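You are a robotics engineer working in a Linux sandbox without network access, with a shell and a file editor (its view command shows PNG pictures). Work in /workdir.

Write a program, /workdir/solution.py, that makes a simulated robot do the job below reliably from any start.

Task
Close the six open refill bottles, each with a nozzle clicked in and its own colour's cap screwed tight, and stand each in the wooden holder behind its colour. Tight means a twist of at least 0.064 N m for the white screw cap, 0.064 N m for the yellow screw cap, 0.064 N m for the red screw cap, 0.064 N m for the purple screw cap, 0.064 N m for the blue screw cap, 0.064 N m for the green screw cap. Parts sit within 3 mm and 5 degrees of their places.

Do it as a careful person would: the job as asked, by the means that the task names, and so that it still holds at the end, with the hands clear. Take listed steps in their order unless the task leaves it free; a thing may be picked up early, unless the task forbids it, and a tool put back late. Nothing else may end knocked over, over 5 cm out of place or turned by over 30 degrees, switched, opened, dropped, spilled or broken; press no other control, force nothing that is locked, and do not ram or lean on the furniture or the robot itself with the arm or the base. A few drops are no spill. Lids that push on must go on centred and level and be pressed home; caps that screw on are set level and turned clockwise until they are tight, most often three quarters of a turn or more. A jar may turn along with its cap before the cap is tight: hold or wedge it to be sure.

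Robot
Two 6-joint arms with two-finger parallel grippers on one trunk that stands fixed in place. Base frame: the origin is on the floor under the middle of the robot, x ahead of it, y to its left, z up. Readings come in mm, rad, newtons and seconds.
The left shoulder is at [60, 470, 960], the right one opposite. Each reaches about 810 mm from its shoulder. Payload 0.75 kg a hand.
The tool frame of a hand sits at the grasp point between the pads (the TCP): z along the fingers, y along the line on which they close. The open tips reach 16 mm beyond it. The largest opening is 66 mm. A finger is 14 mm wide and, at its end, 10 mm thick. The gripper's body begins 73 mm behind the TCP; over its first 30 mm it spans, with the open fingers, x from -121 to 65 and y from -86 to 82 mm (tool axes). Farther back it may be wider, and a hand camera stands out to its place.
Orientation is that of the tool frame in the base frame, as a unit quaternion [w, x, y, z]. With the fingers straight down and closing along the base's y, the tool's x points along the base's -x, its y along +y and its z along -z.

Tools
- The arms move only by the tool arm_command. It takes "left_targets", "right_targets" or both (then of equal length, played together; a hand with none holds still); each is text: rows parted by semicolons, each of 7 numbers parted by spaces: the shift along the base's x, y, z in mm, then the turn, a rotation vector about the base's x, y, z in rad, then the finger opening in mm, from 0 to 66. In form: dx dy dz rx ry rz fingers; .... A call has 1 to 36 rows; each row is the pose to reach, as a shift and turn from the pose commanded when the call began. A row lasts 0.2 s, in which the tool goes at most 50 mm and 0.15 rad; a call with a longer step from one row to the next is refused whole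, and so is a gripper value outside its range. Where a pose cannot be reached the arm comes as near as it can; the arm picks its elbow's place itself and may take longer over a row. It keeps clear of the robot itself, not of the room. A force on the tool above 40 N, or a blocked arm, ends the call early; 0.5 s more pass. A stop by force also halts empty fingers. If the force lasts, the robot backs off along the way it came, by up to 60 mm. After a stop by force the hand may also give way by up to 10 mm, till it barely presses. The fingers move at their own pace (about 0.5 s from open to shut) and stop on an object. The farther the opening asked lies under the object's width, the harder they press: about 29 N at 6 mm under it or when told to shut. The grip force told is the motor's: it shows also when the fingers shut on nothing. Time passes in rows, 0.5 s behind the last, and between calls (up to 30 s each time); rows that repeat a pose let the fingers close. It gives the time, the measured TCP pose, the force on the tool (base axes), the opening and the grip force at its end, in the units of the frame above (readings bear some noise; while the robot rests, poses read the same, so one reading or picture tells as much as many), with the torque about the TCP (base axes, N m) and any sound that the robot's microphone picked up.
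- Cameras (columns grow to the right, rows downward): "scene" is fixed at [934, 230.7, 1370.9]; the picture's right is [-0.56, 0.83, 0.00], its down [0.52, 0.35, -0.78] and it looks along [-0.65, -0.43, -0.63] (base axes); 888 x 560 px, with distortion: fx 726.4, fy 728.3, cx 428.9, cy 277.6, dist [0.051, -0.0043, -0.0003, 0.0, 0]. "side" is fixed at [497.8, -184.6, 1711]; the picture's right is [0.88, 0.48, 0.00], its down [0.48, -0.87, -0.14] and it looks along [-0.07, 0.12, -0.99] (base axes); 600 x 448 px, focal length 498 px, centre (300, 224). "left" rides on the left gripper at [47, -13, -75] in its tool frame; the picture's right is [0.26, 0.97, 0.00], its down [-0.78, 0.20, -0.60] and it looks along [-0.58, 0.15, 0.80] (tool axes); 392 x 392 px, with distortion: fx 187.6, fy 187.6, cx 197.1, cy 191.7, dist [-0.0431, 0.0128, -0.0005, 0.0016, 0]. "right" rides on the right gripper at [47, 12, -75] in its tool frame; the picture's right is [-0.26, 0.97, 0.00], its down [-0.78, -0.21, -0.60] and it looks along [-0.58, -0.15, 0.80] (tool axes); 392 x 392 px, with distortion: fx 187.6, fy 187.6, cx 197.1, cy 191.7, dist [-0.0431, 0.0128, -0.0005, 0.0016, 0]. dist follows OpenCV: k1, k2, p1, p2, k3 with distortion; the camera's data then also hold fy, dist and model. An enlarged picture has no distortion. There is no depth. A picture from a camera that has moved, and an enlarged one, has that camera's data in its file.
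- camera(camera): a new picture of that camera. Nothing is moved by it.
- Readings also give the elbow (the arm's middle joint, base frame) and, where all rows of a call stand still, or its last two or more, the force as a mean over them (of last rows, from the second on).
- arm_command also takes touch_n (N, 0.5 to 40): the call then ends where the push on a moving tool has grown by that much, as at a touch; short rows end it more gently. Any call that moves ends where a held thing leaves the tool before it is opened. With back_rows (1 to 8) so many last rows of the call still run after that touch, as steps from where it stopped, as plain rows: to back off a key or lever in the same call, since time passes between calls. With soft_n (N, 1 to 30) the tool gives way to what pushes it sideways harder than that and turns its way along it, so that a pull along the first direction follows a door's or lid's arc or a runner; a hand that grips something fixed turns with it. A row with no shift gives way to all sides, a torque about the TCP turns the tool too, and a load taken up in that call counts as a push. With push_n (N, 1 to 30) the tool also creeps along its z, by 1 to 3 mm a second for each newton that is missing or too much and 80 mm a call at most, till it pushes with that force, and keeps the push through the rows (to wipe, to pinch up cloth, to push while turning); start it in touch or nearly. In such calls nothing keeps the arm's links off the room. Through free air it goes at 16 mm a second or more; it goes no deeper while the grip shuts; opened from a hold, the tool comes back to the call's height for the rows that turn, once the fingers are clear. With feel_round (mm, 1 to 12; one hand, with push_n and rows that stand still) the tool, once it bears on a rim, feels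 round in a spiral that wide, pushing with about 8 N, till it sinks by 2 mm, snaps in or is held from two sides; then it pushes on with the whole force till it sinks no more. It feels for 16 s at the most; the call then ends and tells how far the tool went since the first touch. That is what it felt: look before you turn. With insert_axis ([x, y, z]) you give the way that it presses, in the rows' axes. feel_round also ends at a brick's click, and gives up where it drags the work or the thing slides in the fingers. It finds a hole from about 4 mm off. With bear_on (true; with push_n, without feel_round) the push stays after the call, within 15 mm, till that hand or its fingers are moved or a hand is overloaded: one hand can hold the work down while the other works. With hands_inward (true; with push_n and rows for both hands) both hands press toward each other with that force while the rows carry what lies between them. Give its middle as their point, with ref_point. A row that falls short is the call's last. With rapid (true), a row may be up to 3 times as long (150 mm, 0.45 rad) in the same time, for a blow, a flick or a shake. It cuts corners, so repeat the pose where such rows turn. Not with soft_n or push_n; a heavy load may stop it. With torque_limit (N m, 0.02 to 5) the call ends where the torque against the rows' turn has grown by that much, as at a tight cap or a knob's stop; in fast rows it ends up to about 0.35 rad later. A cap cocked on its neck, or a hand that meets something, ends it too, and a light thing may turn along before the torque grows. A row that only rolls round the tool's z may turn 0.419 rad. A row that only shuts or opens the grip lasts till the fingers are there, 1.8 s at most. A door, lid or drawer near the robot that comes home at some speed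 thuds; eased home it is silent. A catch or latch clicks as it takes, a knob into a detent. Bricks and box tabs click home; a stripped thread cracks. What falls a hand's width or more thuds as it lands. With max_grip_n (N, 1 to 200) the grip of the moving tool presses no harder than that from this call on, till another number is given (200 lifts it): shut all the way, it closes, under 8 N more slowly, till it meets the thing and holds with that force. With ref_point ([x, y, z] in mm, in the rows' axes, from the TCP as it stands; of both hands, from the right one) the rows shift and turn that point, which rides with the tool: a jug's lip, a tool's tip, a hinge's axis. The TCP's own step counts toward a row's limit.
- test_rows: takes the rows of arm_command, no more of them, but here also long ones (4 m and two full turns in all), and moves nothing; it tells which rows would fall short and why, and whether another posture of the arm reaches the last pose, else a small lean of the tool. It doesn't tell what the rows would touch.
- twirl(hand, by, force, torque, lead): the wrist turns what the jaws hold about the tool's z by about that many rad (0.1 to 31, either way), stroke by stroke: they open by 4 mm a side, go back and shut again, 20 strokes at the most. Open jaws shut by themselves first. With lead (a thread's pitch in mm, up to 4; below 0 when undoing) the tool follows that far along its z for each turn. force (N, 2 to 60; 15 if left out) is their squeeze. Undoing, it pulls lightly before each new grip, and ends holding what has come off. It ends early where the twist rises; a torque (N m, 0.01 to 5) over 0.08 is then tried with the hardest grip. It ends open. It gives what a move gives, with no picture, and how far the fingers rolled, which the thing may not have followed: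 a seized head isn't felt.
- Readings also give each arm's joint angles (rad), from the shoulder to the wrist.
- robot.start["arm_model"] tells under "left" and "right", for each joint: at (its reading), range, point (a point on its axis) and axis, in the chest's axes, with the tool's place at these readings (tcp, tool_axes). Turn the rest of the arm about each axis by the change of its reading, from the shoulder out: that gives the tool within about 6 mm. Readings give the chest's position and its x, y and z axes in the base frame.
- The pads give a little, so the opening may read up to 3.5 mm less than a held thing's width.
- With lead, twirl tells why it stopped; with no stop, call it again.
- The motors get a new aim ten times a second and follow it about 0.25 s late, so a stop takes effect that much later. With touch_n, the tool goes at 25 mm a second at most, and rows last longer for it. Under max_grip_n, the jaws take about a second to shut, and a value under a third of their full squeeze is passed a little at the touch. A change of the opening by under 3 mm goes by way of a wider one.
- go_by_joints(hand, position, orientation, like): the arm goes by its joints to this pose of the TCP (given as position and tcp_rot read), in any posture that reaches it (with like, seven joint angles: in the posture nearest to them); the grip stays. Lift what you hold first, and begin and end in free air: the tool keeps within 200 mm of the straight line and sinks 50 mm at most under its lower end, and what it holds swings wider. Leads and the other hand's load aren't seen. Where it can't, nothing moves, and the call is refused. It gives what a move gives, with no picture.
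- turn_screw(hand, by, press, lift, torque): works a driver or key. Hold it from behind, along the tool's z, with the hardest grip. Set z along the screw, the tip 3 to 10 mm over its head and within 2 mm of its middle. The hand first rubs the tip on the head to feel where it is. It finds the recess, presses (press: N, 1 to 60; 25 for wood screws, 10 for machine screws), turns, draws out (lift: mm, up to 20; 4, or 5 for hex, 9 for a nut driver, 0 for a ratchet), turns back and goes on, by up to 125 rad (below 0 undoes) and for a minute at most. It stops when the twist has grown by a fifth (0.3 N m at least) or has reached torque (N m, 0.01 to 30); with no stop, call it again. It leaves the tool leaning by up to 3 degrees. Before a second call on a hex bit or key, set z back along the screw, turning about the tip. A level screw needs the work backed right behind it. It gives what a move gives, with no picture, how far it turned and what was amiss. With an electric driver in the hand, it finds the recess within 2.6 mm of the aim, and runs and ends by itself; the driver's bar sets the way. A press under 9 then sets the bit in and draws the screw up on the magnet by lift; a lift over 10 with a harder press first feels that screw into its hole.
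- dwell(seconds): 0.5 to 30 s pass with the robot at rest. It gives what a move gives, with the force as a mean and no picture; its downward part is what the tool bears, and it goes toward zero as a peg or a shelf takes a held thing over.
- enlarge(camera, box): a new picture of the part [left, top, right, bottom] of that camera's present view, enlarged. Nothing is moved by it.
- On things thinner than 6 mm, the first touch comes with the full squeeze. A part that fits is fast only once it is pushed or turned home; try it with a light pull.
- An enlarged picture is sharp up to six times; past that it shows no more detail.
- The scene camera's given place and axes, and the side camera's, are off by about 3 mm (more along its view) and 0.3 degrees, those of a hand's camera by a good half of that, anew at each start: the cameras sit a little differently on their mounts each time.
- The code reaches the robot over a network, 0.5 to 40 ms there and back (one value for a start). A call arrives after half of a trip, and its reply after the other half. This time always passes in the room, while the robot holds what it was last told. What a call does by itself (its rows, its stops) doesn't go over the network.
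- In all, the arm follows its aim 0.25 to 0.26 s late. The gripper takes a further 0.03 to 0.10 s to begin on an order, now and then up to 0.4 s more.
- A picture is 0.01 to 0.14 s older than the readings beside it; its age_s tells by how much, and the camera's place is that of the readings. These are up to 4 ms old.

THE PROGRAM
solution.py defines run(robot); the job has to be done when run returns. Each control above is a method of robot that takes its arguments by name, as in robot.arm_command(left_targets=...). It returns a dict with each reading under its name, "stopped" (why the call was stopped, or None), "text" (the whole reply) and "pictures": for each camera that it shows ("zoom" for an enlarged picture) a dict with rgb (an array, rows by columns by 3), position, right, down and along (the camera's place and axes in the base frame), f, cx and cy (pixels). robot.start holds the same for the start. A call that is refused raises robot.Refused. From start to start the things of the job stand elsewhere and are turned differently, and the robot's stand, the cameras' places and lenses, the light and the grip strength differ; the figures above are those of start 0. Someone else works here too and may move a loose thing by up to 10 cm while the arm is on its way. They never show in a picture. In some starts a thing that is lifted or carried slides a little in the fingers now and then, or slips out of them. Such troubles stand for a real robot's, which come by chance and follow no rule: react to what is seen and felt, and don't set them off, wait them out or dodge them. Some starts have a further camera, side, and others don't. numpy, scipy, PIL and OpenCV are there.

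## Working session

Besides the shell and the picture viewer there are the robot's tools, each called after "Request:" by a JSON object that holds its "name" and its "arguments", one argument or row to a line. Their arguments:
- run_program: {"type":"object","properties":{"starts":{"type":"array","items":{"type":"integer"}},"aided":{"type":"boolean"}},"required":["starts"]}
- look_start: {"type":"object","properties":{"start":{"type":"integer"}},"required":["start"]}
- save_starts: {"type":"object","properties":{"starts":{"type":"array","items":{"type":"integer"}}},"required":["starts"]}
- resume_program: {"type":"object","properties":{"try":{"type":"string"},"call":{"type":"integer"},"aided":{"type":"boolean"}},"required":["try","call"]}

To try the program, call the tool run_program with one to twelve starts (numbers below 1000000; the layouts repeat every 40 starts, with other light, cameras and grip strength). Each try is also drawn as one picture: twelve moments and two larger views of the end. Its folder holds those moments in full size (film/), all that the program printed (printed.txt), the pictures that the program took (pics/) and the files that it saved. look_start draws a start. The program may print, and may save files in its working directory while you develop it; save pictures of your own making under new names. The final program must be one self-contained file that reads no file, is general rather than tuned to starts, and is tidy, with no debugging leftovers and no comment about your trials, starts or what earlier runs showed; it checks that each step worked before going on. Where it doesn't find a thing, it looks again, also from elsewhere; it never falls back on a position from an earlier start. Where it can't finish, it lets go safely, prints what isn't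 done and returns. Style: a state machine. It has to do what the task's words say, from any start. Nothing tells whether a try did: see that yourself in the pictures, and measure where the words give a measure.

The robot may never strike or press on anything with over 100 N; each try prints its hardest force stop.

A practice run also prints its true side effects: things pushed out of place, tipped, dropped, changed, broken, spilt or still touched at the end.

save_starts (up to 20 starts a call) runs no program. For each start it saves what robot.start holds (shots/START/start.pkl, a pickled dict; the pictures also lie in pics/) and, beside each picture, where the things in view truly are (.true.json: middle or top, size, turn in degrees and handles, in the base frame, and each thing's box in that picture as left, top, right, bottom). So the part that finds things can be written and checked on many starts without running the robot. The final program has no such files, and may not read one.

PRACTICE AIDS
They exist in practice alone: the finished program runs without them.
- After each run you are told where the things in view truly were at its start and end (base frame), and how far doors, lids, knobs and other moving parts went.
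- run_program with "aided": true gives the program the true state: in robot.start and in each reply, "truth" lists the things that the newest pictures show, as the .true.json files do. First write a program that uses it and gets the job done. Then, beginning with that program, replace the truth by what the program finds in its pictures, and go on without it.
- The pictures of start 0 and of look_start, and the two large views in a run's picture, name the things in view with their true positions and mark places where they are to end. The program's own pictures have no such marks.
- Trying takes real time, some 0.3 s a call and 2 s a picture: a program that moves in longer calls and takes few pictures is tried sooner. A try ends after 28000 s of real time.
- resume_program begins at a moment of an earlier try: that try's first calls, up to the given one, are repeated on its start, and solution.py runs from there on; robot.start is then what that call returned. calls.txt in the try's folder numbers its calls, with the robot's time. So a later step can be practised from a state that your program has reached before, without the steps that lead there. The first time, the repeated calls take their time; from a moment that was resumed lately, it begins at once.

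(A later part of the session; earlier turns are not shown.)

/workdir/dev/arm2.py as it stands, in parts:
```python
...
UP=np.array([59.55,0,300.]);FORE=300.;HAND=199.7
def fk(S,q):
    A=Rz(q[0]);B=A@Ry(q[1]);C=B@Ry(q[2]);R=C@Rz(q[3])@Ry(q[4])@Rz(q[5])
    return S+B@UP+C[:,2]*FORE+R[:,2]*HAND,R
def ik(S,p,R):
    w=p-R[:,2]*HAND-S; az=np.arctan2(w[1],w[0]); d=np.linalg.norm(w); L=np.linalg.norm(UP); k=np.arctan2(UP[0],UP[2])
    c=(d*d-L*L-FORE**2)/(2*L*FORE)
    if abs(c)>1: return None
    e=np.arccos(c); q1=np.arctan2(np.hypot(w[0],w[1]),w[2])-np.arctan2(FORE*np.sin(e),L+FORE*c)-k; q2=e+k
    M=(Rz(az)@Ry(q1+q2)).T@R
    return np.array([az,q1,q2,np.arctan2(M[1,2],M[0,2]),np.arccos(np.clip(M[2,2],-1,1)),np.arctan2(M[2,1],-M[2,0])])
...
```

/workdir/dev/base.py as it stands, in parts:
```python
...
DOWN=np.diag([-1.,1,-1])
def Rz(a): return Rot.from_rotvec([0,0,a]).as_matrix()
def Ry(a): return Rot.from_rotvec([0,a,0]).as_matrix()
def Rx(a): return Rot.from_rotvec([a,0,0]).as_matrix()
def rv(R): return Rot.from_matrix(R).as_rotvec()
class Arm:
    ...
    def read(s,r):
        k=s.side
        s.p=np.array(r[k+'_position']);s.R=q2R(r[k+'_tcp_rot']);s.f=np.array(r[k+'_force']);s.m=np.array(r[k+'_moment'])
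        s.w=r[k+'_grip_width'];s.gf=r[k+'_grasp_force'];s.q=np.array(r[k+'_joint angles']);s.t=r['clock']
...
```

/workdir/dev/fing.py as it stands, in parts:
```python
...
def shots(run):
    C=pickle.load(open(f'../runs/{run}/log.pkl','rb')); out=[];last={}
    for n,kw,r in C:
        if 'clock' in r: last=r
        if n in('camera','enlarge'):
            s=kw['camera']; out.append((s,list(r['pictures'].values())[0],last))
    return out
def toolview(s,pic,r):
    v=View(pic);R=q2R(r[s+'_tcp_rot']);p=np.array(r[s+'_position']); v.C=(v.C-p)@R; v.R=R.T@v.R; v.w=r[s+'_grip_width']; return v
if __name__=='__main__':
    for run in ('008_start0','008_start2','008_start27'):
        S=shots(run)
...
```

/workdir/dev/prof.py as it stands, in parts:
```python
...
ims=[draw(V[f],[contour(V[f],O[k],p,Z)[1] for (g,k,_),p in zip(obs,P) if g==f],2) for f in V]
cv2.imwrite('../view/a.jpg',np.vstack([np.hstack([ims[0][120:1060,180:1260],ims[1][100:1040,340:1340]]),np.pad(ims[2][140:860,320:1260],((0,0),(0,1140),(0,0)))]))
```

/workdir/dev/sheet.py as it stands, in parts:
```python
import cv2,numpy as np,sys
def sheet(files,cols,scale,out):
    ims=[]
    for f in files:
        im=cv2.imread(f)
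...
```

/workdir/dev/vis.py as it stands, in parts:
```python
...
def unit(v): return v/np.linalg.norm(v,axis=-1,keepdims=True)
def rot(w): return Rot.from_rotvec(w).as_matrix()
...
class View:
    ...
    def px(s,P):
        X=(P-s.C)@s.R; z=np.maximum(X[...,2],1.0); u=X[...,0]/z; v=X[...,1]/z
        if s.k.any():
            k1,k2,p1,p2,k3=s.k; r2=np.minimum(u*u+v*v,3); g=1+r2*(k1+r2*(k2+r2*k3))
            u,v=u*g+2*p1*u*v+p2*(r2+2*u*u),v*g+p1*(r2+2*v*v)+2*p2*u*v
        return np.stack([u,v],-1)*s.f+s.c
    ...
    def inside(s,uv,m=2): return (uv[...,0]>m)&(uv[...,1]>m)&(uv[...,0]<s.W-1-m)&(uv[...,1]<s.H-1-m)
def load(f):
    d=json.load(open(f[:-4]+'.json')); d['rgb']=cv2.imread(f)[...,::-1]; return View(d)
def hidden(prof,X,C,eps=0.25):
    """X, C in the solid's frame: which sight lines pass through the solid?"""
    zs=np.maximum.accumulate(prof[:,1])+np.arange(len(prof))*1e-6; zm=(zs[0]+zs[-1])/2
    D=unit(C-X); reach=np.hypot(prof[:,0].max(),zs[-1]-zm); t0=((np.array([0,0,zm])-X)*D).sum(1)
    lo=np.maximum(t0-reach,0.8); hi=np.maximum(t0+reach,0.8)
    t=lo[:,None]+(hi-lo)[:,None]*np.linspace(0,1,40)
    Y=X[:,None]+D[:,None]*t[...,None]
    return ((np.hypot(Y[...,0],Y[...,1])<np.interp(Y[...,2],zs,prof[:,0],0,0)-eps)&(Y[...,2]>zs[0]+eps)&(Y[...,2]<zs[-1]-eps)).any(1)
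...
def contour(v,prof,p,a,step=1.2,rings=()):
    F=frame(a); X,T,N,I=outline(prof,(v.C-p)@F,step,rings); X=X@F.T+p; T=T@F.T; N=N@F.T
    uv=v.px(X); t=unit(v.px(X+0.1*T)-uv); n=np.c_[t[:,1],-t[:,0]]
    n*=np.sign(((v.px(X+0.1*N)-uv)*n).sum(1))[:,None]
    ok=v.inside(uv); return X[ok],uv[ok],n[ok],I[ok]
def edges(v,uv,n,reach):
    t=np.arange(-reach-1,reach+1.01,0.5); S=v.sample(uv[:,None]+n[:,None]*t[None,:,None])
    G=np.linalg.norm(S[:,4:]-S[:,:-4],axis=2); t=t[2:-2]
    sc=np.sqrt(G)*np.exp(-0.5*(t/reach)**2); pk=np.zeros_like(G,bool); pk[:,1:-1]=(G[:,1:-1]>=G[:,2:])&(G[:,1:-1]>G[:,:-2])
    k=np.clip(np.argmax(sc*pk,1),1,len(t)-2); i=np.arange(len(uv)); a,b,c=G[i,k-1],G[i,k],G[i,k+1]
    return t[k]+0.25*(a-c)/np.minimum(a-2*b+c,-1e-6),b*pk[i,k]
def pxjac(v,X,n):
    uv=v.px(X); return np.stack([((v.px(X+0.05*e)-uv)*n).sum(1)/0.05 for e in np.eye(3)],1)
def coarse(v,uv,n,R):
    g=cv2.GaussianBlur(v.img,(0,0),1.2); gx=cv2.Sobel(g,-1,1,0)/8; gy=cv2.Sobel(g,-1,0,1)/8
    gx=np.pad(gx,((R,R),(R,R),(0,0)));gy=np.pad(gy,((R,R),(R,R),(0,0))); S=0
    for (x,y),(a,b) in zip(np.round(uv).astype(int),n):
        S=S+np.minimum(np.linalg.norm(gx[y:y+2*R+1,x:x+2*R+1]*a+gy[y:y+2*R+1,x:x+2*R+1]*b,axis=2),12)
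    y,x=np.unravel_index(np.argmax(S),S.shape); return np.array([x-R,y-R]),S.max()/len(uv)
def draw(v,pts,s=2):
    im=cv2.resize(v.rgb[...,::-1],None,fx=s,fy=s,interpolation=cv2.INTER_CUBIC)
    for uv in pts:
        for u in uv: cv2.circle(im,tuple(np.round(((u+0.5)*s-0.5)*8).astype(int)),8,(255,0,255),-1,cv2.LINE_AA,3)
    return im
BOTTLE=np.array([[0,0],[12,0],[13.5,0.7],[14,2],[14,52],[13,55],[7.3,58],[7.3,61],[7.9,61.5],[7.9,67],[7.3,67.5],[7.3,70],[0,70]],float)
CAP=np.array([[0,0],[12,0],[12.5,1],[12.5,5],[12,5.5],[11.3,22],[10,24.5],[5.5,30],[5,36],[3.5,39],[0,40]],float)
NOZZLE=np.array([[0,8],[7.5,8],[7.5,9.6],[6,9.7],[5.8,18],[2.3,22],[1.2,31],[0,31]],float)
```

```bash
cd /workdir/dev; cat >> vis.py <<'E'
BLADE=np.array([[8.5,-0.3,14.3],[-1.7,-0.3,14.8],[8.5,1.5,14.3],[-1.7,1.5,14.8],[19,5.5,-39],[19,24,-39],[-21,5.5,-39],[-21,24,-39]])
ROOT=np.array([[19,5.5,-38],[19,25,-38],[-21,5.5,-38],[-21,25,-38],[26,6.5,-48],[26,28,-48],[-28,6.5,-54],[-28,28,-54],[26,7,-58],[26,28,-58],[-19,8,-73],[-19,28,-73],[19,8,-68],[19,28,-68]])
def finger_mask(v,p,R,w,grow=3):
    m=np.zeros((v.H,v.W),np.uint8)
    for s in (-1,1):
        for B in (BLADE,ROOT):
            P=(B*[1,s,1]+[0,s*w/2,0])@R.T+p
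            P=np.concatenate([P+(np.roll(P,k,0)-P)*t for k in (1,2,4) for t in (0,0.5)])
            cv2.fillConvexPoly(m,cv2.convexHull(np.round(np.clip(v.px(P),-5000,5000)).astype(np.int32)),1)
    return cv2.dilate(m,np.ones((2*grow+1,)*2,np.uint8))
E
cat > pnp.py <<'E'
from fing import *
import sys,copy
Z=np.array([0,0,1.])
CAP[:]=np.array([[0,0],[12.3,0],[13.3,1.2],[13.2,5],[12.7,5.5],[12.2,22],[11,24.5],[6.7,30],[6,36],[4.2,39],[0,40.3]],float)
BOTTLE[4:6,1]-=1
MOUNT={}
for s,sg in (('right',1),('left',-1)):
    MOUNT[s]=(np.array([47,12.5*sg,-75.4]),Rot.from_matrix(np.array([[-0.2563*sg,0.9666,0],[-0.776,-0.2058*sg,-0.596],[-0.5762,-0.1523*sg,0.803]]).T).as_matrix())
def tool_of(v,s):
    R=v.R@MOUNT[s][1].T; return v.C-R@MOUNT[s][0],R
def things(truth):
    out=[]
    for t in truth:
        if 'holder' in t['name'] or t['tilt']>2: continue
        k=BOTTLE if 'bottle' in t['name'] else CAP if 'cap' in t['name'] else NOZZLE
        out.append((k,np.array([*t['centre'][:2],755 if k is NOZZLE else 750.])))
    return out
def allcont(v,T,mask):
    out=[]
    for j,(k,p) in enumerate(T):
        d=(p+[0,0,20]-v.C)@v.R[:,2]
        if d<40 or not v.inside(v.px(p+[0,0,20]),-30) or np.linalg.norm(p-v.C)>2*d: continue
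        X,uv,n,I=contour(v,k,p,Z,max(1.0,2.0*d/v.f[0]))
        ok=mask[np.round(uv[:,1]).astype(int),np.round(uv[:,0]).astype(int)]==0
        for k2,p2 in T:
            if p2 is not p and np.linalg.norm(p2-v.C)<np.linalg.norm(p-v.C)+10 and np.linalg.norm(np.cross(p2-p,unit(p-v.C)))<80 and ok.any(): ok&=~hidden(k2,X-p2,v.C-p2)
        if ok.sum()>5: out.append((X[ok],uv[ok],n[ok],I[ok],np.full(ok.sum(),j)))
    return [np.concatenate(x) for x in zip(*out)] if out else None
def solve(v,T,mask,R=26):
    best=None;R0=v.R.copy()
    for roll in (-0.06,-0.03,0,0.03,0.06) if R>12 else (0,):
        v.R=R0@rot([0,0,roll]); c=allcont(v,T,mask)
        if c is None: v.R=R0; return None
        s,sc=coarse(v,c[1],c[2],R)
        if best is None or sc>best[0]: best=(sc,s,v.R,c)
    sc,s,v.R,c=best; X,uv=c[:2]
    def upd(x): v.C=v.C+x[:3]; v.R=rot(x[3:])@v.R
    Jx=[pxjac(v,X,np.tile(e,(len(X),1))) for e in np.eye(2)]
    Jm=np.vstack([-np.c_[j,np.cross(X-v.C,j)] for j in Jx]); r=np.r_[np.full(len(X),s[0]),np.full(len(X),s[1])]
    upd(np.linalg.solve(Jm.T@Jm/len(X)+np.diag([.05]*3+[400]*3),Jm.T@r/len(X)))
    for reach in (8,7,6,5,4,4,3,3,2,2,2):
        c=allcont(v,T,mask)
        if c is None: return None
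        X,uv,n,I,j=c; r,g=edges(v,uv,n,reach); Jp=pxjac(v,X,n); Jm=-np.c_[Jp,np.cross(X-v.C,Jp)]
        w=np.minimum(g/40,1)/(1+(r/(reach*0.3))**2); H=Jm.T@(Jm*w[:,None])
        upd(np.linalg.solve(H+np.diag([.05]*3+[400]*3),Jm.T@(w*r)))
    return len(set(j)),np.mean((abs(r)<0.8)&(g>15)),np.linalg.inv(H+np.eye(6)*1e-6),uv
if __name__=='__main__':
  for run in ('008_start0','008_start2','008_start27'):
    C=pickle.load(open(f'../runs/{run}/log.pkl','rb')); T=things(C[0][2]['truth']); res=[];ims=[]
    for s,pic,r in shots(run):
        if 'dist' not in pic: continue
        v=View(pic); p,R=tool_of(v,s); m=finger_mask(v,p,R,r[s+'_grip_width'])
        o=solve(v,T,m)
        if o is None: continue
        p2,R2=tool_of(v,s); w=np.degrees(Rot.from_matrix(R2@R.T).as_rotvec())
        res.append(dict(side=s,p=p,R=R,p2=p2,R2=R2,n=o[0],q=o[1],cov=o[2],C=v.C,Rc=v.R,pic=pic,w=r[s+'_grip_width']))
        if run=='008_start0' and len(res)%2: print(s,p.round(),R[:,2],'dp',p2-p,'dw',w,o[0],round(o[1],2),np.sqrt(np.diag(o[2]))[:3])
        if len(ims)<8: im=draw(v,[o[3]],1); im[(m>0)&(cv2.erode(m,np.ones((3,3)))==0)]=(0,255,0); ims.append(im)
    pickle.dump(res,open(f'../view/{run}.pnp','wb'))
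    if run=='008_start0': cv2.imwrite('../view/a.jpg',np.vstack([np.hstack(ims[:4]),np.hstack(ims[4:8])]))
E
time python3 pnp.py
```

```text
right [430. -86. 885.] [ 0.11  0.26 -0.96] dp [-1.91  9.96  0.9 ] dw [ 2.95 -3.33 -0.05] 5 0.67 [0.53 0.48 0.44]
right [ 458. -259.  898.] [-0.03 -0.02 -1.  ] dp [-1.88  6.84 -2.48] dw [ 1.57 -3.74  0.52] 10 0.84 [0.55 0.4  0.28]
right [ 373. -290.  915.] [ 0.39  0.38 -0.84] dp [-0.86  0.29  3.53] dw [ 0.28 -3.82 -1.1 ] 13 0.77 [0.66 0.58 0.88]
right [ 320. -112.  927.] [ 0.16  0.22 -0.96] dp [-7.58 10.61 -1.86] dw [ 3.08 -3.53  0.56] 9 0.8 [1.16 0.83 1.31]
right [ 461. -203.  925.] [-0.03 -0.02 -1.  ] dp [-2.    8.17 -2.91] dw [ 1.77 -3.59  0.36] 12 0.81 [0.53 0.5  0.31]
right [ 408. -417.  934.] [ 0.49  0.25 -0.84] dp [-2.02 -4.12  3.63] dw [-1.5  -4.25 -1.38] 15 0.72 [0.97 0.53 1.02]
right [ 455. -214.  913.] [ 0.45  0.63 -0.63] dp [  4.8    3.92 -10.18] dw [-3.52  0.65 -1.84] 8 0.34 [0.64 0.39 0.57]
right [ 513. -273.  883.] [-0.01 -0.01 -1.  ] dp [-0.06  6.12 -2.08] dw [ 1.64 -3.97  0.4 ] 15 0.6 [0.39 0.23 0.2 ]
right [ 359. -228.  894.] [ 0.5   0.21 -0.84] dp [-11.9   13.8    0.33] dw [ 2.89 -1.98  2.07] 14 0.74 [0.41 0.58 0.55]
right [ 366. -347.  881.] [-0.01  0.   -1.  ] dp [-1.35  5.2  -3.09] dw [ 1.57 -4.04  0.27] 11 0.73 [0.58 0.54 0.91]
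right [438. -25. 933.] [ 0.15  0.23 -0.96] dp [-4.28  9.69  1.05] dw [ 2.75 -3.09  0.5 ] 5 0.74 [1.01 0.61 0.56]
right [ 434. -328.  901.] [-0.01 -0.   -1.  ] dp [-1.57  5.36 -1.98] dw [ 1.05 -3.84  0.34] 10 0.85 [0.77 0.8  0.67]
right [ 517. -342.  875.] [-0.01 -0.01 -1.  ] dp [-1.28  3.82 -1.86] dw [ 0.78 -3.9  -0.01] 7 0.82 [0.3  0.38 0.25]
left [459. -31. 887.] [ 0.2  -0.74 -0.64] dp [11.74  5.93 11.09] dw [-2.13 -1.75  0.88] 13 0.7 [0.34 0.25 0.43]
left [207.  34. 927.] [ 0.57 -0.52 -0.64] dp [ 6.4   9.23 -5.39] dw [2.12 0.56 1.19] 15 0.77 [1.1  0.85 1.71]
left [429. 144. 921.] [ 0.21 -0.18 -0.96] dp [2.95 2.14 0.81] dw [-3.16  0.97 -1.84] 7 0.83 [1.42 0.62 1.04]
left [411.  34. 933.] [ 0.22 -0.49 -0.84] dp [8.24 3.16 5.71] dw [-2.49 -0.23 -1.01] 14 0.79 [0.75 0.29 0.44]
left [408. -75. 868.] [ 0.11 -0.76 -0.64] dp [12.69  3.79  9.37] dw [-2.39 -1.93  1.22] 11 0.57 [0.5  0.4  0.48]
left [438. 195. 902.] [ 0.37 -0.4  -0.84] dp [6.96 4.47 3.94] dw [-2.04 -0.79 -0.  ] 15 0.77 [1.03 0.79 1.11]
left [424. -65. 919.] [ 0.21 -0.5  -0.84] dp [8.03 3.31 4.97] dw [-2.54  0.4  -1.86] 12 0.78 [0.71 0.29 0.66]
left [345. -95. 861.] [ 0.6  -0.48 -0.64] dp [10.39 11.3  -2.86] dw [1.25 0.48 0.42] 13 0.76 [0.28 0.23 0.44]
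left [449.  65. 860.] [ 0.17 -0.22 -0.96] dp [4.83 2.43 2.5 ] dw [-3.1   1.17 -1.69] 10 0.77 [0.61 0.24 0.37]
left [329.  30. 908.] [ 0.21 -0.17 -0.96] dp [0.98 0.91 0.08] dw [-1.99  1.76 -1.81] 13 0.77 [1.01 0.58 1.12]
left [384.   3. 913.] [-0.    0.02 -1.  ] dp [ 1.01 -0.    1.21] dw [-3.62  3.29 -3.79] 15 0.82 [0.72 0.37 0.52]
left [348. 166. 916.] [ 0.48 -0.27 -0.84] dp [3.33 3.93 5.11] dw [0.84 1.93 0.13] 4 0.76 [2.46 2.24 2.46]
left [531. -70. 880.] [ 0.36 -0.67 -0.65] dp [10.76  7.72 11.54] dw [-1.39 -0.61 -0.23] 10 0.67 [0.47 0.33 0.54]
real	2m45.052s
user	2m42.843s
sys	0m2.331s
```

View /workdir/view/a.jpg

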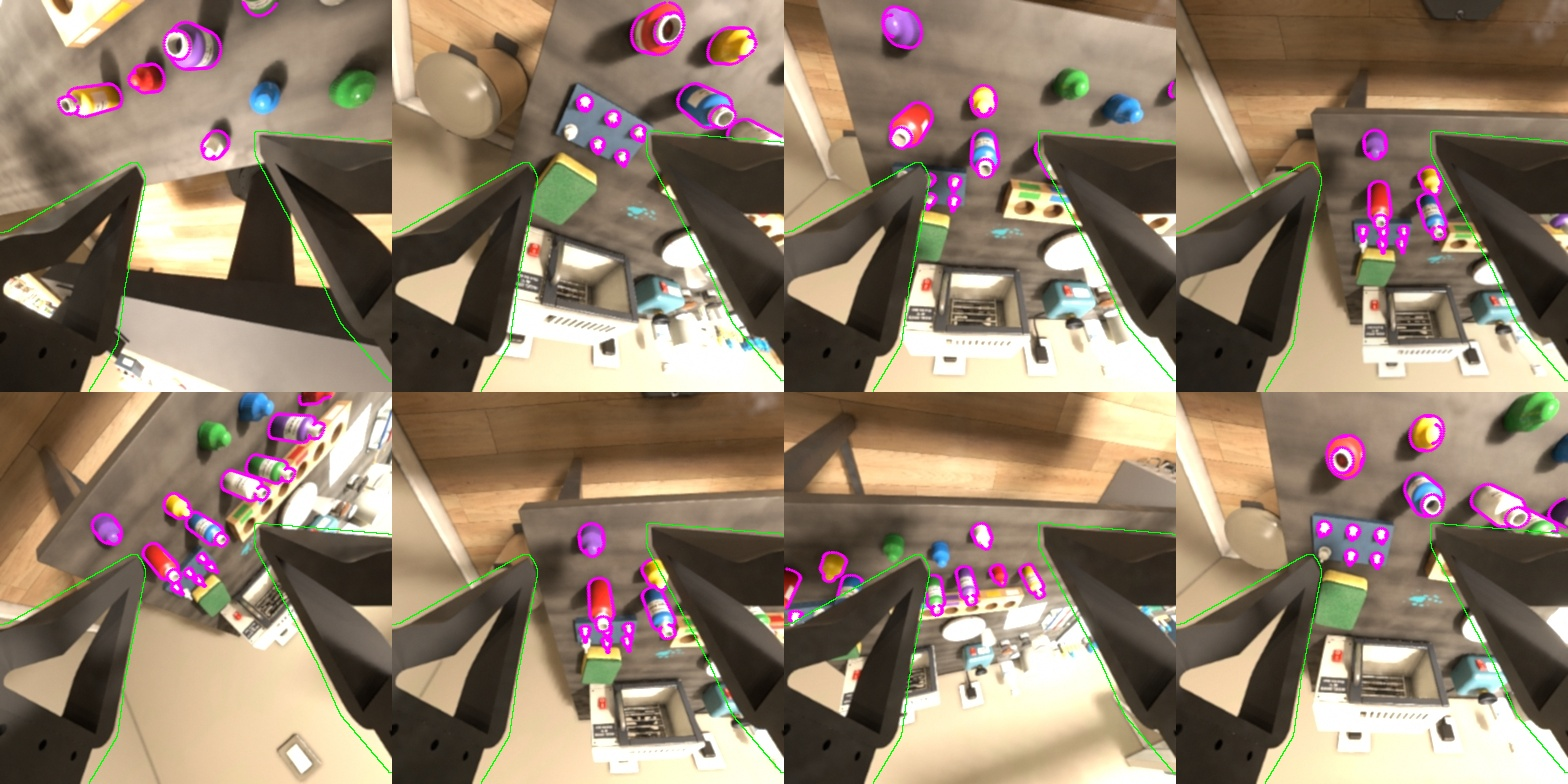

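```bash
cd /workdir/dev; cat > cal.py <<'E'
from arm2 import *
from pnp import MOUNT
from scipy.optimize import least_squares
import sys
def gtorque(S,q):
    # gravity torque per joint (N m), from rough link masses
    A=Rz(q[0]);B=A@Ry(q[1]);C=B@Ry(q[2]);D=C@Rz(q[3]);E=D@Ry(q[4]);R=E@Rz(q[5])
    el=S+B@UP; wr=el+C[:,2]*300
    ms=[(1,0.8,S+B@[20,0,210]),(2,0.8,el+C[:,2]*120),(3,0.41,el+C[:,2]*250),(4,0.115,wr+E[:,2]*45),(5,0.6,wr+R@[-12,0,95])]
    ax=[A[:,2],B[:,1],C[:,1],C[:,2],E[:,1],R[:,2]];pt=[S,S,el,el,wr,wr]
    return np.array([sum(np.cross(c-pt[j],[0,0,-9.81*m])@ax[j] for l,m,c in ms if l>=j)/1000 for j in range(6)])
def model(S,q,x,mode,side):
    t=gtorque(S,q); dq=x[:6].copy()
    if 'f' in mode: dq+=x[6:12]*t
    if 'b' in mode: dq+=x[12:18]*np.tanh(t/0.03)
    if 's' in mode: dq+=x[30:36]*np.sin(q)+x[36:42]*np.cos(q)
    p,R=fk(S,q+dq)
    if 'c' in mode: p=p+x[24:27]
    if 'm' in mode: p=p+R@x[18:21]
    if 'r' in mode: R=R@Rot.from_rotvec(x[21:24]).as_matrix()
    return p,R
PR=np.r_[[.06]*6,[1,.005,.01,.05,.05,.05],[.02]*6,[2]*3,[.05]*3,[3]*3,[1]*3,[.03]*12]
for run in ('008_start0','008_start2','008_start27'):
  res=pickle.load(open(f'../view/{run}.pnp','rb'))
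  for side in ('right','left'):
    S=np.array([60,470 if side=='left' else -470,960.]);D=[d for d in res if d['side']==side and d['q']>0.62 and d['n']>=4]
    for d in D: d['j']=ik(S,d['p'],d['R']); d['W']=np.linalg.cholesky(np.linalg.inv(d['cov']+np.diag([.3**2]*3+[.001**2]*3))).T
    for mode in ('m','mf','mfb','mfbr','mfbrs'):
        def raw(x):
            out=[]
            for d in D:
                p,R=model(S,d['j'],x*PR,mode,side); out.append(np.r_[d['C']-(p+R@MOUNT[side][0]),rv(d['Rc']@(R@MOUNT[side][1]).T)])
            return np.array(out)
        f=lambda x:np.r_[np.concatenate([d['W']@e for d,e in zip(D,raw(x))]),x]
        r=least_squares(f,np.zeros(42),loss='soft_l1',f_scale=2,max_nfev=8);e=raw(r.x);x=r.x*PR
        print(run,side,len(D),mode,'cost %.0f'%r.cost,'rms',np.sqrt((e[:,:3]**2).mean(0)),np.degrees(np.sqrt((e[:,3:]**2).mean(0))))
        if mode in('mf','mfb'): print('     off',np.degrees(x[:6]),'flex',np.degrees(x[6:12]),'back',np.degrees(x[12:18]),'mount',x[18:21])
E
time python3 cal.py
```

```text
008_start0 right 23 m cost 591 rms [3.01 3.01 2.23] [0.33 0.57 0.4 ]
008_start0 right 23 mf cost 388 rms [2.84 3.25 1.33] [0.46 0.42 0.42]
     off [ 1.14 -2.69  2.5  -0.6  -4.6   0.9 ] flex [-0.    0.13  0.02 -1.01 -1.51 -0.15] back [-0. -0.  0.  0.  0. -0.] mount [ 2.25 -0.32  2.74]
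008_start0 right 23 mfb cost 385 rms [3.36 3.24 1.49] [0.45 0.4  0.37]
     off [ 1.01 -2.64  2.45 -0.48 -4.55  0.76] flex [ 0.    0.14  0.05 -1.9  -0.19  1.4 ] back [ 0.   -0.66  0.26  0.2  -0.2  -0.07] mount [ 1.15 -0.21  5.32]
008_start0 right 23 mfbr cost 359 rms [2.82 3.09 1.44] [0.43 0.39 0.33]
008_start0 right 23 mfbrs cost 336 rms [2.72 2.65 1.63] [0.33 0.48 0.24]
008_start0 left 24 m cost 213 rms [1.85 1.22 2.88] [0.4  0.52 0.11]
008_start0 left 24 mf cost 223 rms [1.85 1.4  2.7 ] [0.37 0.43 0.13]
     off [ 1.68 -0.43  0.08 -4.71 -0.32  5.22] flex [ 0.    0.01  0.   -0.59 -0.32  0.  ] back [ 0. -0.  0. -0.  0. -0.] mount [ 0.27  0.51 -0.  ]
008_start0 left 24 mfb cost 234 rms [1.88 1.38 2.79] [0.37 0.43 0.15]
     off [ 1.69 -0.38  0.09 -4.72 -0.32  5.21] flex [ 0.    0.01 -0.01 -0.32 -0.2   0.01] back [-0.   -0.04  0.01 -0.1   0.03  0.05] mount [ 0.28  0.45 -0.03]
008_start0 left 24 mfbr cost 296 rms [2.   1.4  2.52] [0.35 0.33 0.14]
008_start0 left 24 mfbrs cost 138 rms [1.42 1.35 2.36] [0.35 0.37 0.17]
008_start2 right 26 m cost 474 rms [2.11 3.13 1.82] [0.5  0.37 0.22]
008_start2 right 26 mf cost 414 rms [2.34 2.9  1.73] [0.45 0.49 0.22]
     off [-1.24 -1.6   1.12  4.34 -1.27 -0.26] flex [ 0.    0.07  0.01  0.07 -0.04 -0.06] back [ 0. -0.  0. -0.  0.  0.] mount [ 0.55 -0.31 -0.41]
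008_start2 right 26 mfb cost 408 rms [2.31 2.84 1.7 ] [0.48 0.46 0.23]
     off [-1.24 -1.35  1.11  4.33 -1.24 -0.26] flex [-0.    0.07 -0.04 -0.14  0.16  1.25] back [-0.   -0.13  0.12  0.05 -0.08 -0.23] mount [ 0.78 -0.26 -0.92]
008_start2 right 26 mfbr cost 361 rms [2.4  2.58 1.72] [0.46 0.43 0.2 ]
008_start2 right 26 mfbrs cost 282 rms [1.98 2.23 1.47] [0.5  0.43 0.26]
008_start2 left 17 m cost 272 rms [2.56 2.19 2.23] [0.17 0.36 0.25]
008_start2 left 17 mf cost 241 rms [3.33 2.66 1.45] [0.32 0.47 0.29]
     off [ 0.71  1.37 -0.52  1.81  3.41  2.43] flex [-0.   -0.03 -0.07  0.43 -0.13  0.  ] back [-0. -0. -0. -0.  0. -0.] mount [-0.28  0.22  0.  ]
008_start2 left 17 mfb cost 227 rms [3.28 2.59 1.59] [0.34 0.47 0.29]
     off [ 0.71  1.29 -0.52  1.84  3.4   2.42] flex [ 0.   -0.03 -0.06  0.21  0.06 -0.  ] back [-0.    0.14 -0.06  0.16 -0.07 -0.  ] mount [-0.29  0.19 -0.02]
008_start2 left 17 mfbr cost 250 rms [2.61 2.27 2.53] [0.31 0.38 0.24]
008_start2 left 17 mfbrs cost 214 rms [3.05 2.28 1.91] [0.35 0.38 0.31]
008_start27 right 24 m cost 384 rms [1.8  2.14 2.14] [0.42 0.4  0.19]
008_start27 right 24 mf cost 373 rms [1.79 2.15 2.11] [0.42 0.4  0.18]
     off [-2.14 -0.44  0.14  4.23  1.04 -0.92] flex [-0.    0.02  0.06  0.05  0.24 -0.05] back [-0.  0. -0. -0.  0. -0.] mount [-0.37 -0.21 -0.3 ]
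008_start27 right 24 mfb cost 358 rms [1.77 2.13 2.07] [0.41 0.4  0.17]
     off [-2.14 -0.26  0.15  4.21  1.05 -0.92] flex [ 0.    0.03  0.06  0.07  0.21 -0.03] back [ 0.   -0.21  0.02 -0.03 -0.02 -0.1 ] mount [-0.32 -0.18 -0.26]
008_start27 right 24 mfbr cost 281 rms [1.73 1.81 2.08] [0.34 0.46 0.16]
008_start27 right 24 mfbrs cost 286 rms [1.55 1.64 1.86] [0.36 0.37 0.18]
008_start27 left 20 m cost 443 rms [3.   2.67 2.51] [0.51 0.37 0.21]
008_start27 left 20 mf cost 403 rms [2.73 2.63 2.44] [0.52 0.39 0.21]
     off [ 1.54  0.05  0.02 -1.87  2.12  2.  ] flex [ 0.   -0.01  0.01  0.32  0.04  0.01] back [-0.  0.  0. -0.  0. -0.] mount [0.28 0.55 0.03]
008_start27 left 20 mfb cost 469 rms [3.2  2.7  2.49] [0.49 0.39 0.19]
     off [ 1.48 -0.08  0.12 -1.71  2.16  1.82] flex [ 0.   -0.02  0.04  0.13  0.03 -0.  ] back [-0.   -0.01  0.01  0.08 -0.   -0.01] mount [0.11 0.26 0.02]
008_start27 left 20 mfbr cost 476 rms [3.49 2.72 2.45] [0.56 0.46 0.23]
008_start27 left 20 mfbrs cost 371 rms [2.64 2.63 2.22] [0.5  0.38 0.27]
real	3m8.443s
user	3m26.625s
sys	0m0.212s
```

```bash
cd /workdir/dev; python3 - <<'E'
import re
s=open('base.py').read()
s=s.replace("def Rz(a): return Rot.from_rotvec([0,0,a]).as_matrix()","def Rz(a): c,s=np.cos(a),np.sin(a); return np.array([[c,-s,0],[s,c,0],[0,0,1.]])")
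s=s.replace("def Ry(a): return Rot.from_rotvec([0,a,0]).as_matrix()","def Ry(a): c,s=np.cos(a),np.sin(a); return np.array([[c,0,s],[0,1.,0],[-s,0,c]])")
s=s.replace("def rv(R): return Rot.from_matrix(R).as_rotvec()","import cv2\ndef rv(R):\n    v=np.array([R[2,1]-R[1,2],R[0,2]-R[2,0],R[1,0]-R[0,1]])/2; s=np.linalg.norm(v)\n    return v*(np.arctan2(s,(np.trace(R)-1)/2)/s) if s>1e-12 else v")
open('base.py','w').write(s)
E
cat > cal2.py <<'E'
exec(open('cal.py').read().split('PR=')[0])
np.set_printoptions(precision=1,linewidth=200)
for run,side in (('008_start2','right'),('008_start27','left')):
    res=pickle.load(open(f'../view/{run}.pnp','rb'))
    S=np.array([60,470 if side=='left' else -470,960.]);D=[d for d in res if d['side']==side and d['q']>0.62 and d['n']>=4]
    qp=None
    for d in D:
        q=ik(S,d['p'],d['R']);q2=ik(S,d['p2'],d['R2']); dq=(q2-q+np.pi)%(2*np.pi)-np.pi
        print(np.degrees(q).round(),'dq',np.degrees(dq),'dp',d['p2']-d['p'],'dw_tool',np.degrees(d['R'].T@rv(d['R2']@d['R'].T)),'sd',np.sqrt(np.trace(d['cov'][:3,:3])).round(1),'dir',np.sign(q-qp).astype(int) if qp is not None else ''); qp=q
E
python3 cal2.py
```

```text
[  57.   41.   62.    7.   62. -130.] dq [-1.4 -2.3  3.5  4.7 -3.1 -0.5] dp [-0.2 -1.7  7. ] dw_tool [ 4.  -1.4  3.3] sd 1.0 dir 
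[ 21.  10. 109.   0.  62. -27.] dq [-1.7 -1.1  1.4  4.4 -1.6 -0.9] dp [-2.1  1.7  0.8] dw_tool [-2.8 -3.   3. ] sd 0.7 dir [-1 -1  1 -1  1  1]
[59. 31. 69.  0. 81.  3.] dq [-1.1 -2.3  3.4  4.4 -3.  -0.3] dp [-6.1 -0.2  3.2] dw_tool [-4.4 -1.7  1.7] sd 1.1 dir [ 1  1 -1  1  1  1]
[ 42.  -0. 121.   0.  61.   7.] dq [-1.6 -1.4  1.4  4.8 -1.5 -0.9] dp [-4.7  3.1  2.1] dw_tool [-4.3 -1.1  3.1] sd 1.2 dir [-1 -1  1 -1 -1  1]
[ 23.  -6. 129.  -0.  58.  10.] dq [-2.  -1.3  1.3  4.7 -1.3 -1.4] dp [-3.   3.   1.1] dw_tool [-4.1 -0.8  3.2] sd 1.1 dir [-1 -1  1 -1 -1  1]
[ 34. -41. 159.  24.  33.  26.] dq [-1.9 -2.4  0.9  4.4  0.2 -0.5] dp [-0.8  0.7  6.3] dw_tool [-2.8 -0.7  4.4] sd 1.2 dir [ 1 -1  1  1 -1  1]
[ 23.  -2. 131.   0.  52.  13.] dq [-2.3 -1.3  1.5  5.3 -1.7 -2.1] dp [-2.8  2.3  0.6] dw_tool [-4.3 -0.6  3.5] sd 0.9 dir [-1  1 -1 -1  1 -1]
[66. 20. 90.  0. 54. 32.] dq [-1.  -1.8  2.3  4.5 -2.1 -0.4] dp [-4.4 -1.7  4.6] dw_tool [-3.7  0.3  3.4] sd 1.6 dir [ 1  1 -1  1  1  1]
[ 30.   6. 113.  -0.  62.  -1.] dq [-1.9 -1.2  1.5  4.8 -1.7 -1.2] dp [-3.  2.  1.] dw_tool [-4.2 -1.6  2.9] sd 0.6 dir [-1 -1  1 -1  1 -1]
[ 46.   6. 107.  -0.  68. -14.] dq [-1.8 -1.8  2.1  4.9 -2.  -1. ] dp [-5.4  0.8  2.4] dw_tool [-3.9 -2.9  2.7] sd 0.8 dir [ 1  1 -1 -1  1 -1]
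[ 25. -20. 140.   0.  45.  -1.] dq [-2.3 -1.4  1.   5.3 -0.8 -2. ] dp [-2.3  1.   2.3] dw_tool [-3.  -1.4  4. ] sd 0.9 dir [-1 -1  1  1 -1  1]
[  -6.  -37.  153.   34.   44. -156.] dq [-3.   0.5 -1.7  2.7  1.9  0.2] dp [ 8.1 -4.5 10.7] dw_tool [ 1.9 -0.1  4.1] sd 1.6 dir [-1 -1  1  1 -1 -1]
[ 59.  25.  78.   0.  78. 125.] dq [-1.1 -1.6  2.   4.4 -2.1 -0.2] dp [-5.2  1.7  3.5] dw_tool [1.  4.5 1.9] sd 1.0 dir [ 1  1 -1 -1  1  1]
[ 31. -35. 157.  -6.  25.   9.] dq [-2.3 -2.1  1.   6.8 -0.4 -3.2] dp [-3.1 -1.4  2.5] dw_tool [-1.7 -1.2  4.9] sd 0.8 dir [-1 -1  1 -1 -1 -1]
[ 39. -12. 138.  32.  27. -51.] dq [-1.5 -1.5  1.4  5.2 -1.1 -1.4] dp [ 2.2 -3.5  5.4] dw_tool [ 0.3 -2.7  4.5] sd 0.7 dir [ 1  1 -1  1  1 -1]
[ 29.  -0. 137.  94.  27. 137.] dq [-3.2 -1.3  0.3 -0.1  0.8  3.2] dp [ 11.8 -15.8   8. ] dw_tool [0.6 2.4 4.6] sd 2.0 dir [-1  1 -1  1 -1  1]
[  36.    9.  115.    0.   58. -100.] dq [-1.8 -1.3  1.3  4.7 -1.2 -1. ] dp [-2.8  0.9  2.5] dw_tool [ 2.  -3.7  3.4] sd 0.7 dir [ 1  1 -1 -1  1 -1]
[ 22.  -2. 129.   8.  37. -22.] dq [-1.9 -0.9  1.   5.2 -1.  -1.7] dp [ 0.1 -1.   2.6] dw_tool [-1.9 -2.1  4.2] sd 0.5 dir [-1 -1  1  1 -1  1]
[ 65. -23. 153. -39.  25.  61.] dq [ 0.3 -1.8  1.6  2.  -1.   3.3] dp [-7.6 -3.4 -1.2] dw_tool [-1.5  0.1  4.9] sd 1.1 dir [ 1 -1  1 -1 -1  1]
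[ 54. -30. 156. -14.  22.  20.] dq [-0.9 -2.4  1.5  4.3 -1.  -0. ] dp [-4.5 -2.4  2.3] dw_tool [-1.5 -1.3  4.8] sd 1.0 dir [-1 -1  1  1 -1 -1]
[ 27. -35. 155.  27.  33. -66.] dq [-2.9 -1.9  1.2  6.1  0.1 -2.8] dp [ 0.7 -1.8  4.8] dw_tool [ 0.7 -3.   4.5] sd 0.9 dir [-1 -1 -1  1  1 -1]
[ 20.  -3. 131.   0.  53. -12.] dq [-2.6 -1.1  1.4  5.2 -1.5 -2.5] dp [-2.2  1.2  0.2] dw_tool [-3.7 -2.2  3.3] sd 1.5 dir [-1  1 -1 -1  1  1]
[  55.   53.   36.    0.   93. -123.] dq [-1.3 -4.1  6.9  4.2 -4.7 -0.2] dp [-3.5 -1.6  5.2] dw_tool [ 4.  -2.5  1.2] sd 1.1 dir [ 1  1 -1  1  1 -1]
[ 56.  11. 103.   3.  52. -10.] dq [-1.3 -1.3  1.4  4.7 -1.5 -0.5] dp [-2.7  0.2  4.5] dw_tool [-3.  -2.   3.7] sd 1.1 dir [ 1 -1  1  1 -1  1]
[ 21. -12. 139.   6.  37. -17.] dq [-2.4 -1.1  1.   5.7 -0.9 -2.6] dp [-0.1 -1.   2.8] dw_tool [-2.2 -2.1  4.3] sd 0.7 dir [-1 -1  1  1 -1 -1]
[ 32.  -7. 130.   0.  58.  12.] dq [-2.2 -1.5  1.4  5.  -1.4 -2. ] dp [-3.9  2.6  1.3] dw_tool [-4.5 -0.7  2.9] sd 1.3 dir [ 1  1 -1 -1  1  1]
[-66.   3. 123.  19.  21. -28.] dq [ 1.9 -0.2  1.1 -1.7  0.7  2. ] dp [ 7.2 13.8 -6.9] dw_tool [-1.   1.8 -1. ] sd 0.7 dir 
[-115.  -17.  150.   70.   49. -116.] dq [ 1.2 -0.3  1.9  0.2  1.8 -0.9] dp [15.9 12.8 -5.4] dw_tool [-3.4 -0.3 -0.4] sd 2.0 dir [-1 -1  1  1  1 -1]
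[-55.  33.  73.   0.  75.  18.] dq [ 1.5  0.4 -0.9 -1.5  2.9  1.7] dp [2.8 9.7 0.9] dw_tool [ 2.2  1.9 -0.1] sd 0.6 dir [ 1  1 -1 -1  1  1]
[-77.  43.  52.  -1.  69. -68.] dq [ 1.1 -1.2  2.1 -1.8  1.1  1.6] dp [ 2.4 11.6 -1.4] dw_tool [-1.2  2.1 -0. ] sd 1.6 dir [-1  1 -1 -1 -1 -1]
[-70. -23. 145.  30.  32. -50.] dq [ 2.8 -0.4  1.2 -2.   0.3  2.9] dp [ 5.9 14.3 -7.2] dw_tool [-1.3  1.8 -1. ] sd 2.4 dir [ 1 -1  1  1 -1  1]
[-55.  31.  74.   0.  76.  17.] dq [ 1.5  0.7 -1.2 -1.4  3.2  1.8] dp [2.8 9.2 0.2] dw_tool [2.2 2.1 0. ] sd 0.8 dir [ 1  1 -1 -1  1  1]
[-52.  36.  64.  -0.  81.  70.] dq [ 1.3  0.8 -1.9 -1.2  3.3  1.6] dp [3.1 7.6 2.5] dw_tool [ 2.6 -0.4  0.1] sd 0.9 dir [ 1  1 -1 -1  1  1]
[-53.  18.  89.   0.  75. -11.] dq [ 1.9 -0.   0.1 -2.1  2.2  2.4] dp [ 1.  10.5  0.6] dw_tool [1.7 2.5 0. ] sd 1.3 dir [-1 -1  1  1 -1 -1]
[-45.  -7. 128.   0.  44.   8.] dq [ 1.9  1.6 -2.5 -2.   4.5  2. ] dp [ 3.2  5.3 -0. ] dw_tool [ 1.6  3.4 -1.3] sd 1.5 dir [ 1 -1  1 -1 -1  1]
[ -83.   16.  124.   97.   28. -123.] dq [ 1.7 -0.1  1.2  1.6  2.2 -1.6] dp [18.  12.4 -0.6] dw_tool [-3.1 -1.  -0.7] sd 0.7 dir [-1  1 -1  1 -1 -1]
[-48.  -8. 129. -25.  31.  42.] dq [ 2.3  0.3  0.3 -3.8  1.9  4.4] dp [ 2.   7.2 -3.4] dw_tool [ 1.7  0.5 -0.9] sd 1.0 dir [ 1 -1  1 -1  1  1]
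[-119.  -34.  158.   64.   52. -105.] dq [ 1.2 -0.6  1.9 -0.4  1.9 -0.1] dp [14.6 12.8 -7.4] dw_tool [-3.5  0.4 -0.2] sd 2.1 dir [-1 -1  1  1  1 -1]
[-75.  52.  46.  -2.  66. -64.] dq [ 1.1 -1.1  2.1 -1.7  0.9  1.6] dp [ 3.2 11.3 -2. ] dw_tool [-1.1  2.  -0.1] sd 1.1 dir [ 1  1 -1 -1  1  1]
[-66.  42.  65.   3.  59. -12.] dq [ 1.5 -0.3  0.4 -2.   2.1  2.1] dp [ 4.8 12.  -1.6] dw_tool [ 0.9  2.5 -0.4] sd 0.5 dir [ 1 -1  1  1 -1  1]
[-56.  31.  74.   0.  76.  15.] dq [ 1.7  0.1 -0.2 -1.8  2.2  2.1] dp [ 2.7 10.5  0.6] dw_tool [2.3 1.5 0.1] sd 0.7 dir [ 1 -1  1 -1  1  1]
[ -62.    8.  141. -142.   22.  155.] dq [ 2.3  0.7  0.4 -1.5  3.8  2.5] dp [11.4  0.7  3.3] dw_tool [-0.6 -2.7 -0.5] sd 0.6 dir [-1 -1  1 -1 -1  1]
[-48.  17. 123. -95.  30. 160.] dq [ 2.2  0.6 -0.7 -1.1  3.2  1.4] dp [9.5 1.3 5.2] dw_tool [-0.9 -2.3 -0.9] sd 0.6 dir [ 1  1 -1  1  1  1]
[-53.  20.  95. -29.  40. 137.] dq [ 1.5  0.7 -1.4 -1.7  3.   1.4] dp [5.  3.7 1.2] dw_tool [ 0.5 -1.9 -0.8] sd 0.6 dir [-1  1 -1  1  1 -1]
[-60.  47.  53. -11.  48. -79.] dq [ 1.3  0.3 -0.7 -2.5  2.9  2. ] dp [ 2.9  7.9 -2.1] dw_tool [-1.9  1.8 -0.6] sd 0.7 dir [-1  1 -1  1  1 -1]
[ -38.   -4.  153. -120.   28.  144.] dq [ 3.   1.2 -0.2 -1.   4.   2.5] dp [10.1  1.5  4. ] dw_tool [-0.2 -2.7 -0.6] sd 0.7 dir [ 1 -1  1 -1 -1  1]
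```

```bash
cd /workdir/dev; cat > cal3.py <<'E'
exec(open('cal.py').read().split('def model')[0])
def frames(S,q):
    A=Rz(q[0]);B=A@Ry(q[1]);C=B@Ry(q[2]);D=C@Rz(q[3]);E=D@Ry(q[4]);R=E@Rz(q[5])
    el=S+B@UP; wr=el+C[:,2]*300
    return [np.eye(3),A,B,C,D,E,R],[S,S,el,wr,wr,wr+E[:,2]*105,wr+R[:,2]*HAND],[A[:,2],B[:,1],C[:,1],C[:,2],E[:,1],R[:,2]],[S,S,el,el,wr,wr]
def feats(S,q,c):
    F,O,ax,pt=frames(S,q); t=gtorque(S,q); tw=lambda a,o:np.r_[np.cross(a,c-o),a]; tr=lambda a:np.r_[a,0,0,0]
    Jm=np.array([tw(a,o) for a,o in zip(ax,pt)]); f={}
    f['off']=Jm*0.05; f['mount']=np.array([tr(a)*1.2 for a in F[6].T]+[tw(a,c)*0.002 for a in F[6].T])
    f['flex']=Jm*(t*[0,.005,.01,.05,.05,.05])[:,None]; f['back']=Jm*np.tanh(t/0.03)[:,None]*0.005
    f['gain']=Jm*q[:,None]*0.01
    f['sin']=np.vstack([Jm*np.sin(q)[:,None],Jm*np.cos(q)[:,None]])*0.015
    f['sin2']=np.vstack([Jm*np.sin(2*q)[:,None],Jm*np.cos(2*q)[:,None]])*0.007
    for k in range(7):
        f[f't{k}']=np.array([tr(a)*4 for a in F[k].T]); f[f'r{k}']=np.array([tw(a,O[k])*0.02 for a in F[k].T])
    return f
sets=[]
for run in ('008_start0','008_start2','008_start27'):
  res=pickle.load(open(f'../view/{run}.pnp','rb'))
  for side in ('right','left'):
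    S=np.array([60,470 if side=='left' else -470,960.]);D=[d for d in res if d['side']==side and d['q']>0.66 and d['n']>=5]
    for d in D:
        q=ik(S,d['p'],d['R']); d['f']=feats(S,q,d['C']); d['j']=q
        d['e']=np.r_[d['C']-(d['p']+d['R']@MOUNT[side][0]),rv(d['R2']@d['R'].T)]
        d['W']=np.linalg.cholesky(np.linalg.inv(d['cov']*2+np.diag([.5**2]*3+[.0015**2]*3))).T
    sets.append(D)
def ev(keys,show=False):
    tot=0;E=[]
    for D in sets:
        A=[np.vstack([d['f'][k] for k in keys]).T for d in D]; M=np.vstack([d['W']@a for d,a in zip(D,A)]); b=np.concatenate([d['W']@d['e'] for d in D])
        H=M.T@M+np.eye(M.shape[1]); x=np.linalg.solve(H,M.T@b); tot+=((M@x-b)**2).sum()+x@x+np.linalg.slogdet(H)[1]
        if show: print(x.round(1))
        for i,d in enumerate(D):
            m=M[6*i:6*i+6]; xi=np.linalg.solve(H-m.T@m,M.T@b-m.T@b[6*i:6*i+6]); e=d['e']-A[i]@xi
            e[:3]+=np.cross(e[3:],d['p2']-d['C']); E.append(e)
    E=np.abs(E); return round(tot),np.median(E[:,:3],0).round(2),np.degrees(np.median(E[:,3:],0)).round(2),np.percentile(E[:,:3],90,axis=0).round(1)
keys=['off','mount']; print(sum(map(len,sets))*6,keys,ev(keys))
for it in range(6):
    c=sorted((ev(keys+[k])[0],k) for k in sets[0][0]['f'] if k not in keys); keys.append(c[0][1]); print(c[:4],keys,ev(keys))
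ev(keys[:4],True)
E
time python3 cal3.py
```

```text
768 ['off', 'mount'] (3324, array([1.17, 1.3 , 1.39]), array([0.23, 0.24, 0.12]), array([3. , 3.3, 3.5]))
[(1527, 't0'), (2339, 't1'), (2394, 't3'), (2445, 'sin')] ['off', 'mount', 't0'] (1527, array([0.63, 0.46, 0.64]), array([0.16, 0.22, 0.1 ]), array([1.6, 1.3, 2.4]))
[(1251, 'r0'), (1469, 'r1'), (1474, 't5'), (1488, 't4')] ['off', 'mount', 't0', 'r0'] (1251, array([0.53, 0.47, 0.41]), array([0.15, 0.18, 0.08]), array([1.4, 1.2, 1.7]))
[(1260, 'r5'), (1269, 't1'), (1270, 'r4'), (1270, 't6')] ['off', 'mount', 't0', 'r0', 'r5'] (1260, array([0.49, 0.42, 0.45]), array([0.14, 0.18, 0.08]), array([1.5, 1.2, 1.7]))
[(1281, 'r4'), (1282, 't6'), (1285, 'r1'), (1285, 't1')] ['off', 'mount', 't0', 'r0', 'r5', 'r4'] (1281, array([0.47, 0.44, 0.43]), array([0.15, 0.18, 0.08]), array([1.5, 1.2, 1.6]))
[(1302, 't6'), (1305, 't1'), (1306, 'r1'), (1309, 't2')] ['off', 'mount', 't0', 'r0', 'r5', 'r4', 't6'] (1302, array([0.45, 0.4 , 0.42]), array([0.15, 0.18, 0.08]), array([1.5, 1.2, 1.7]))
[(1327, 'r1'), (1327, 't1'), (1330, 't2'), (1334, 't5')] ['off', 'mount', 't0', 'r0', 'r5', 'r4', 't6', 'r1'] (1327, array([0.43, 0.4 , 0.44]), array([0.15, 0.17, 0.07]), array([1.5, 1.2, 1.7]))
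[-0.1 -0.  -0.   0.  -1.4 -0.2  0.5 -0.4  1.3  1.1  0.5  0.1 -3.8  0.6 -0.6 -0.1 -0.2 -0. ]
[ 0.5  0.1 -0.1 -1.7 -0.2  1.9 -1.5  2.4 -0.2  0.6 -0.6 -0.1 -1.3  0.4 -0.9 -0.2 -0.5  0.2]
[-0.4  0.  -0.1  1.4 -0.4 -0.   0.9  0.3 -0.1 -0.5 -0.3  0.1 -1.1 -1.3 -0.2  0.4  0.1 -0.1]
[-0.1 -0.1  0.1  0.6  1.2  0.5  1.2  0.3 -1.2  1.1 -0.4 -0.1  2.8 -0.9 -0.4  0.5 -0.  -0. ]
[-0.4  0.1  0.2  1.7  0.4 -0.2 -1.1 -0.2 -1.3 -1.2  1.4  0.   1.  -0.7 -0.3  0.1 -0.9 -0.2]
[ 0.2  0.   0.  -0.7  0.8  0.4  1.6  1.3 -1.1 -0.2  1.3 -0.1  1.8  0.4 -1.  -0.3 -0.4  0.1]
real	0m2.251s
user	0m2.297s
sys	0m0.144s
```

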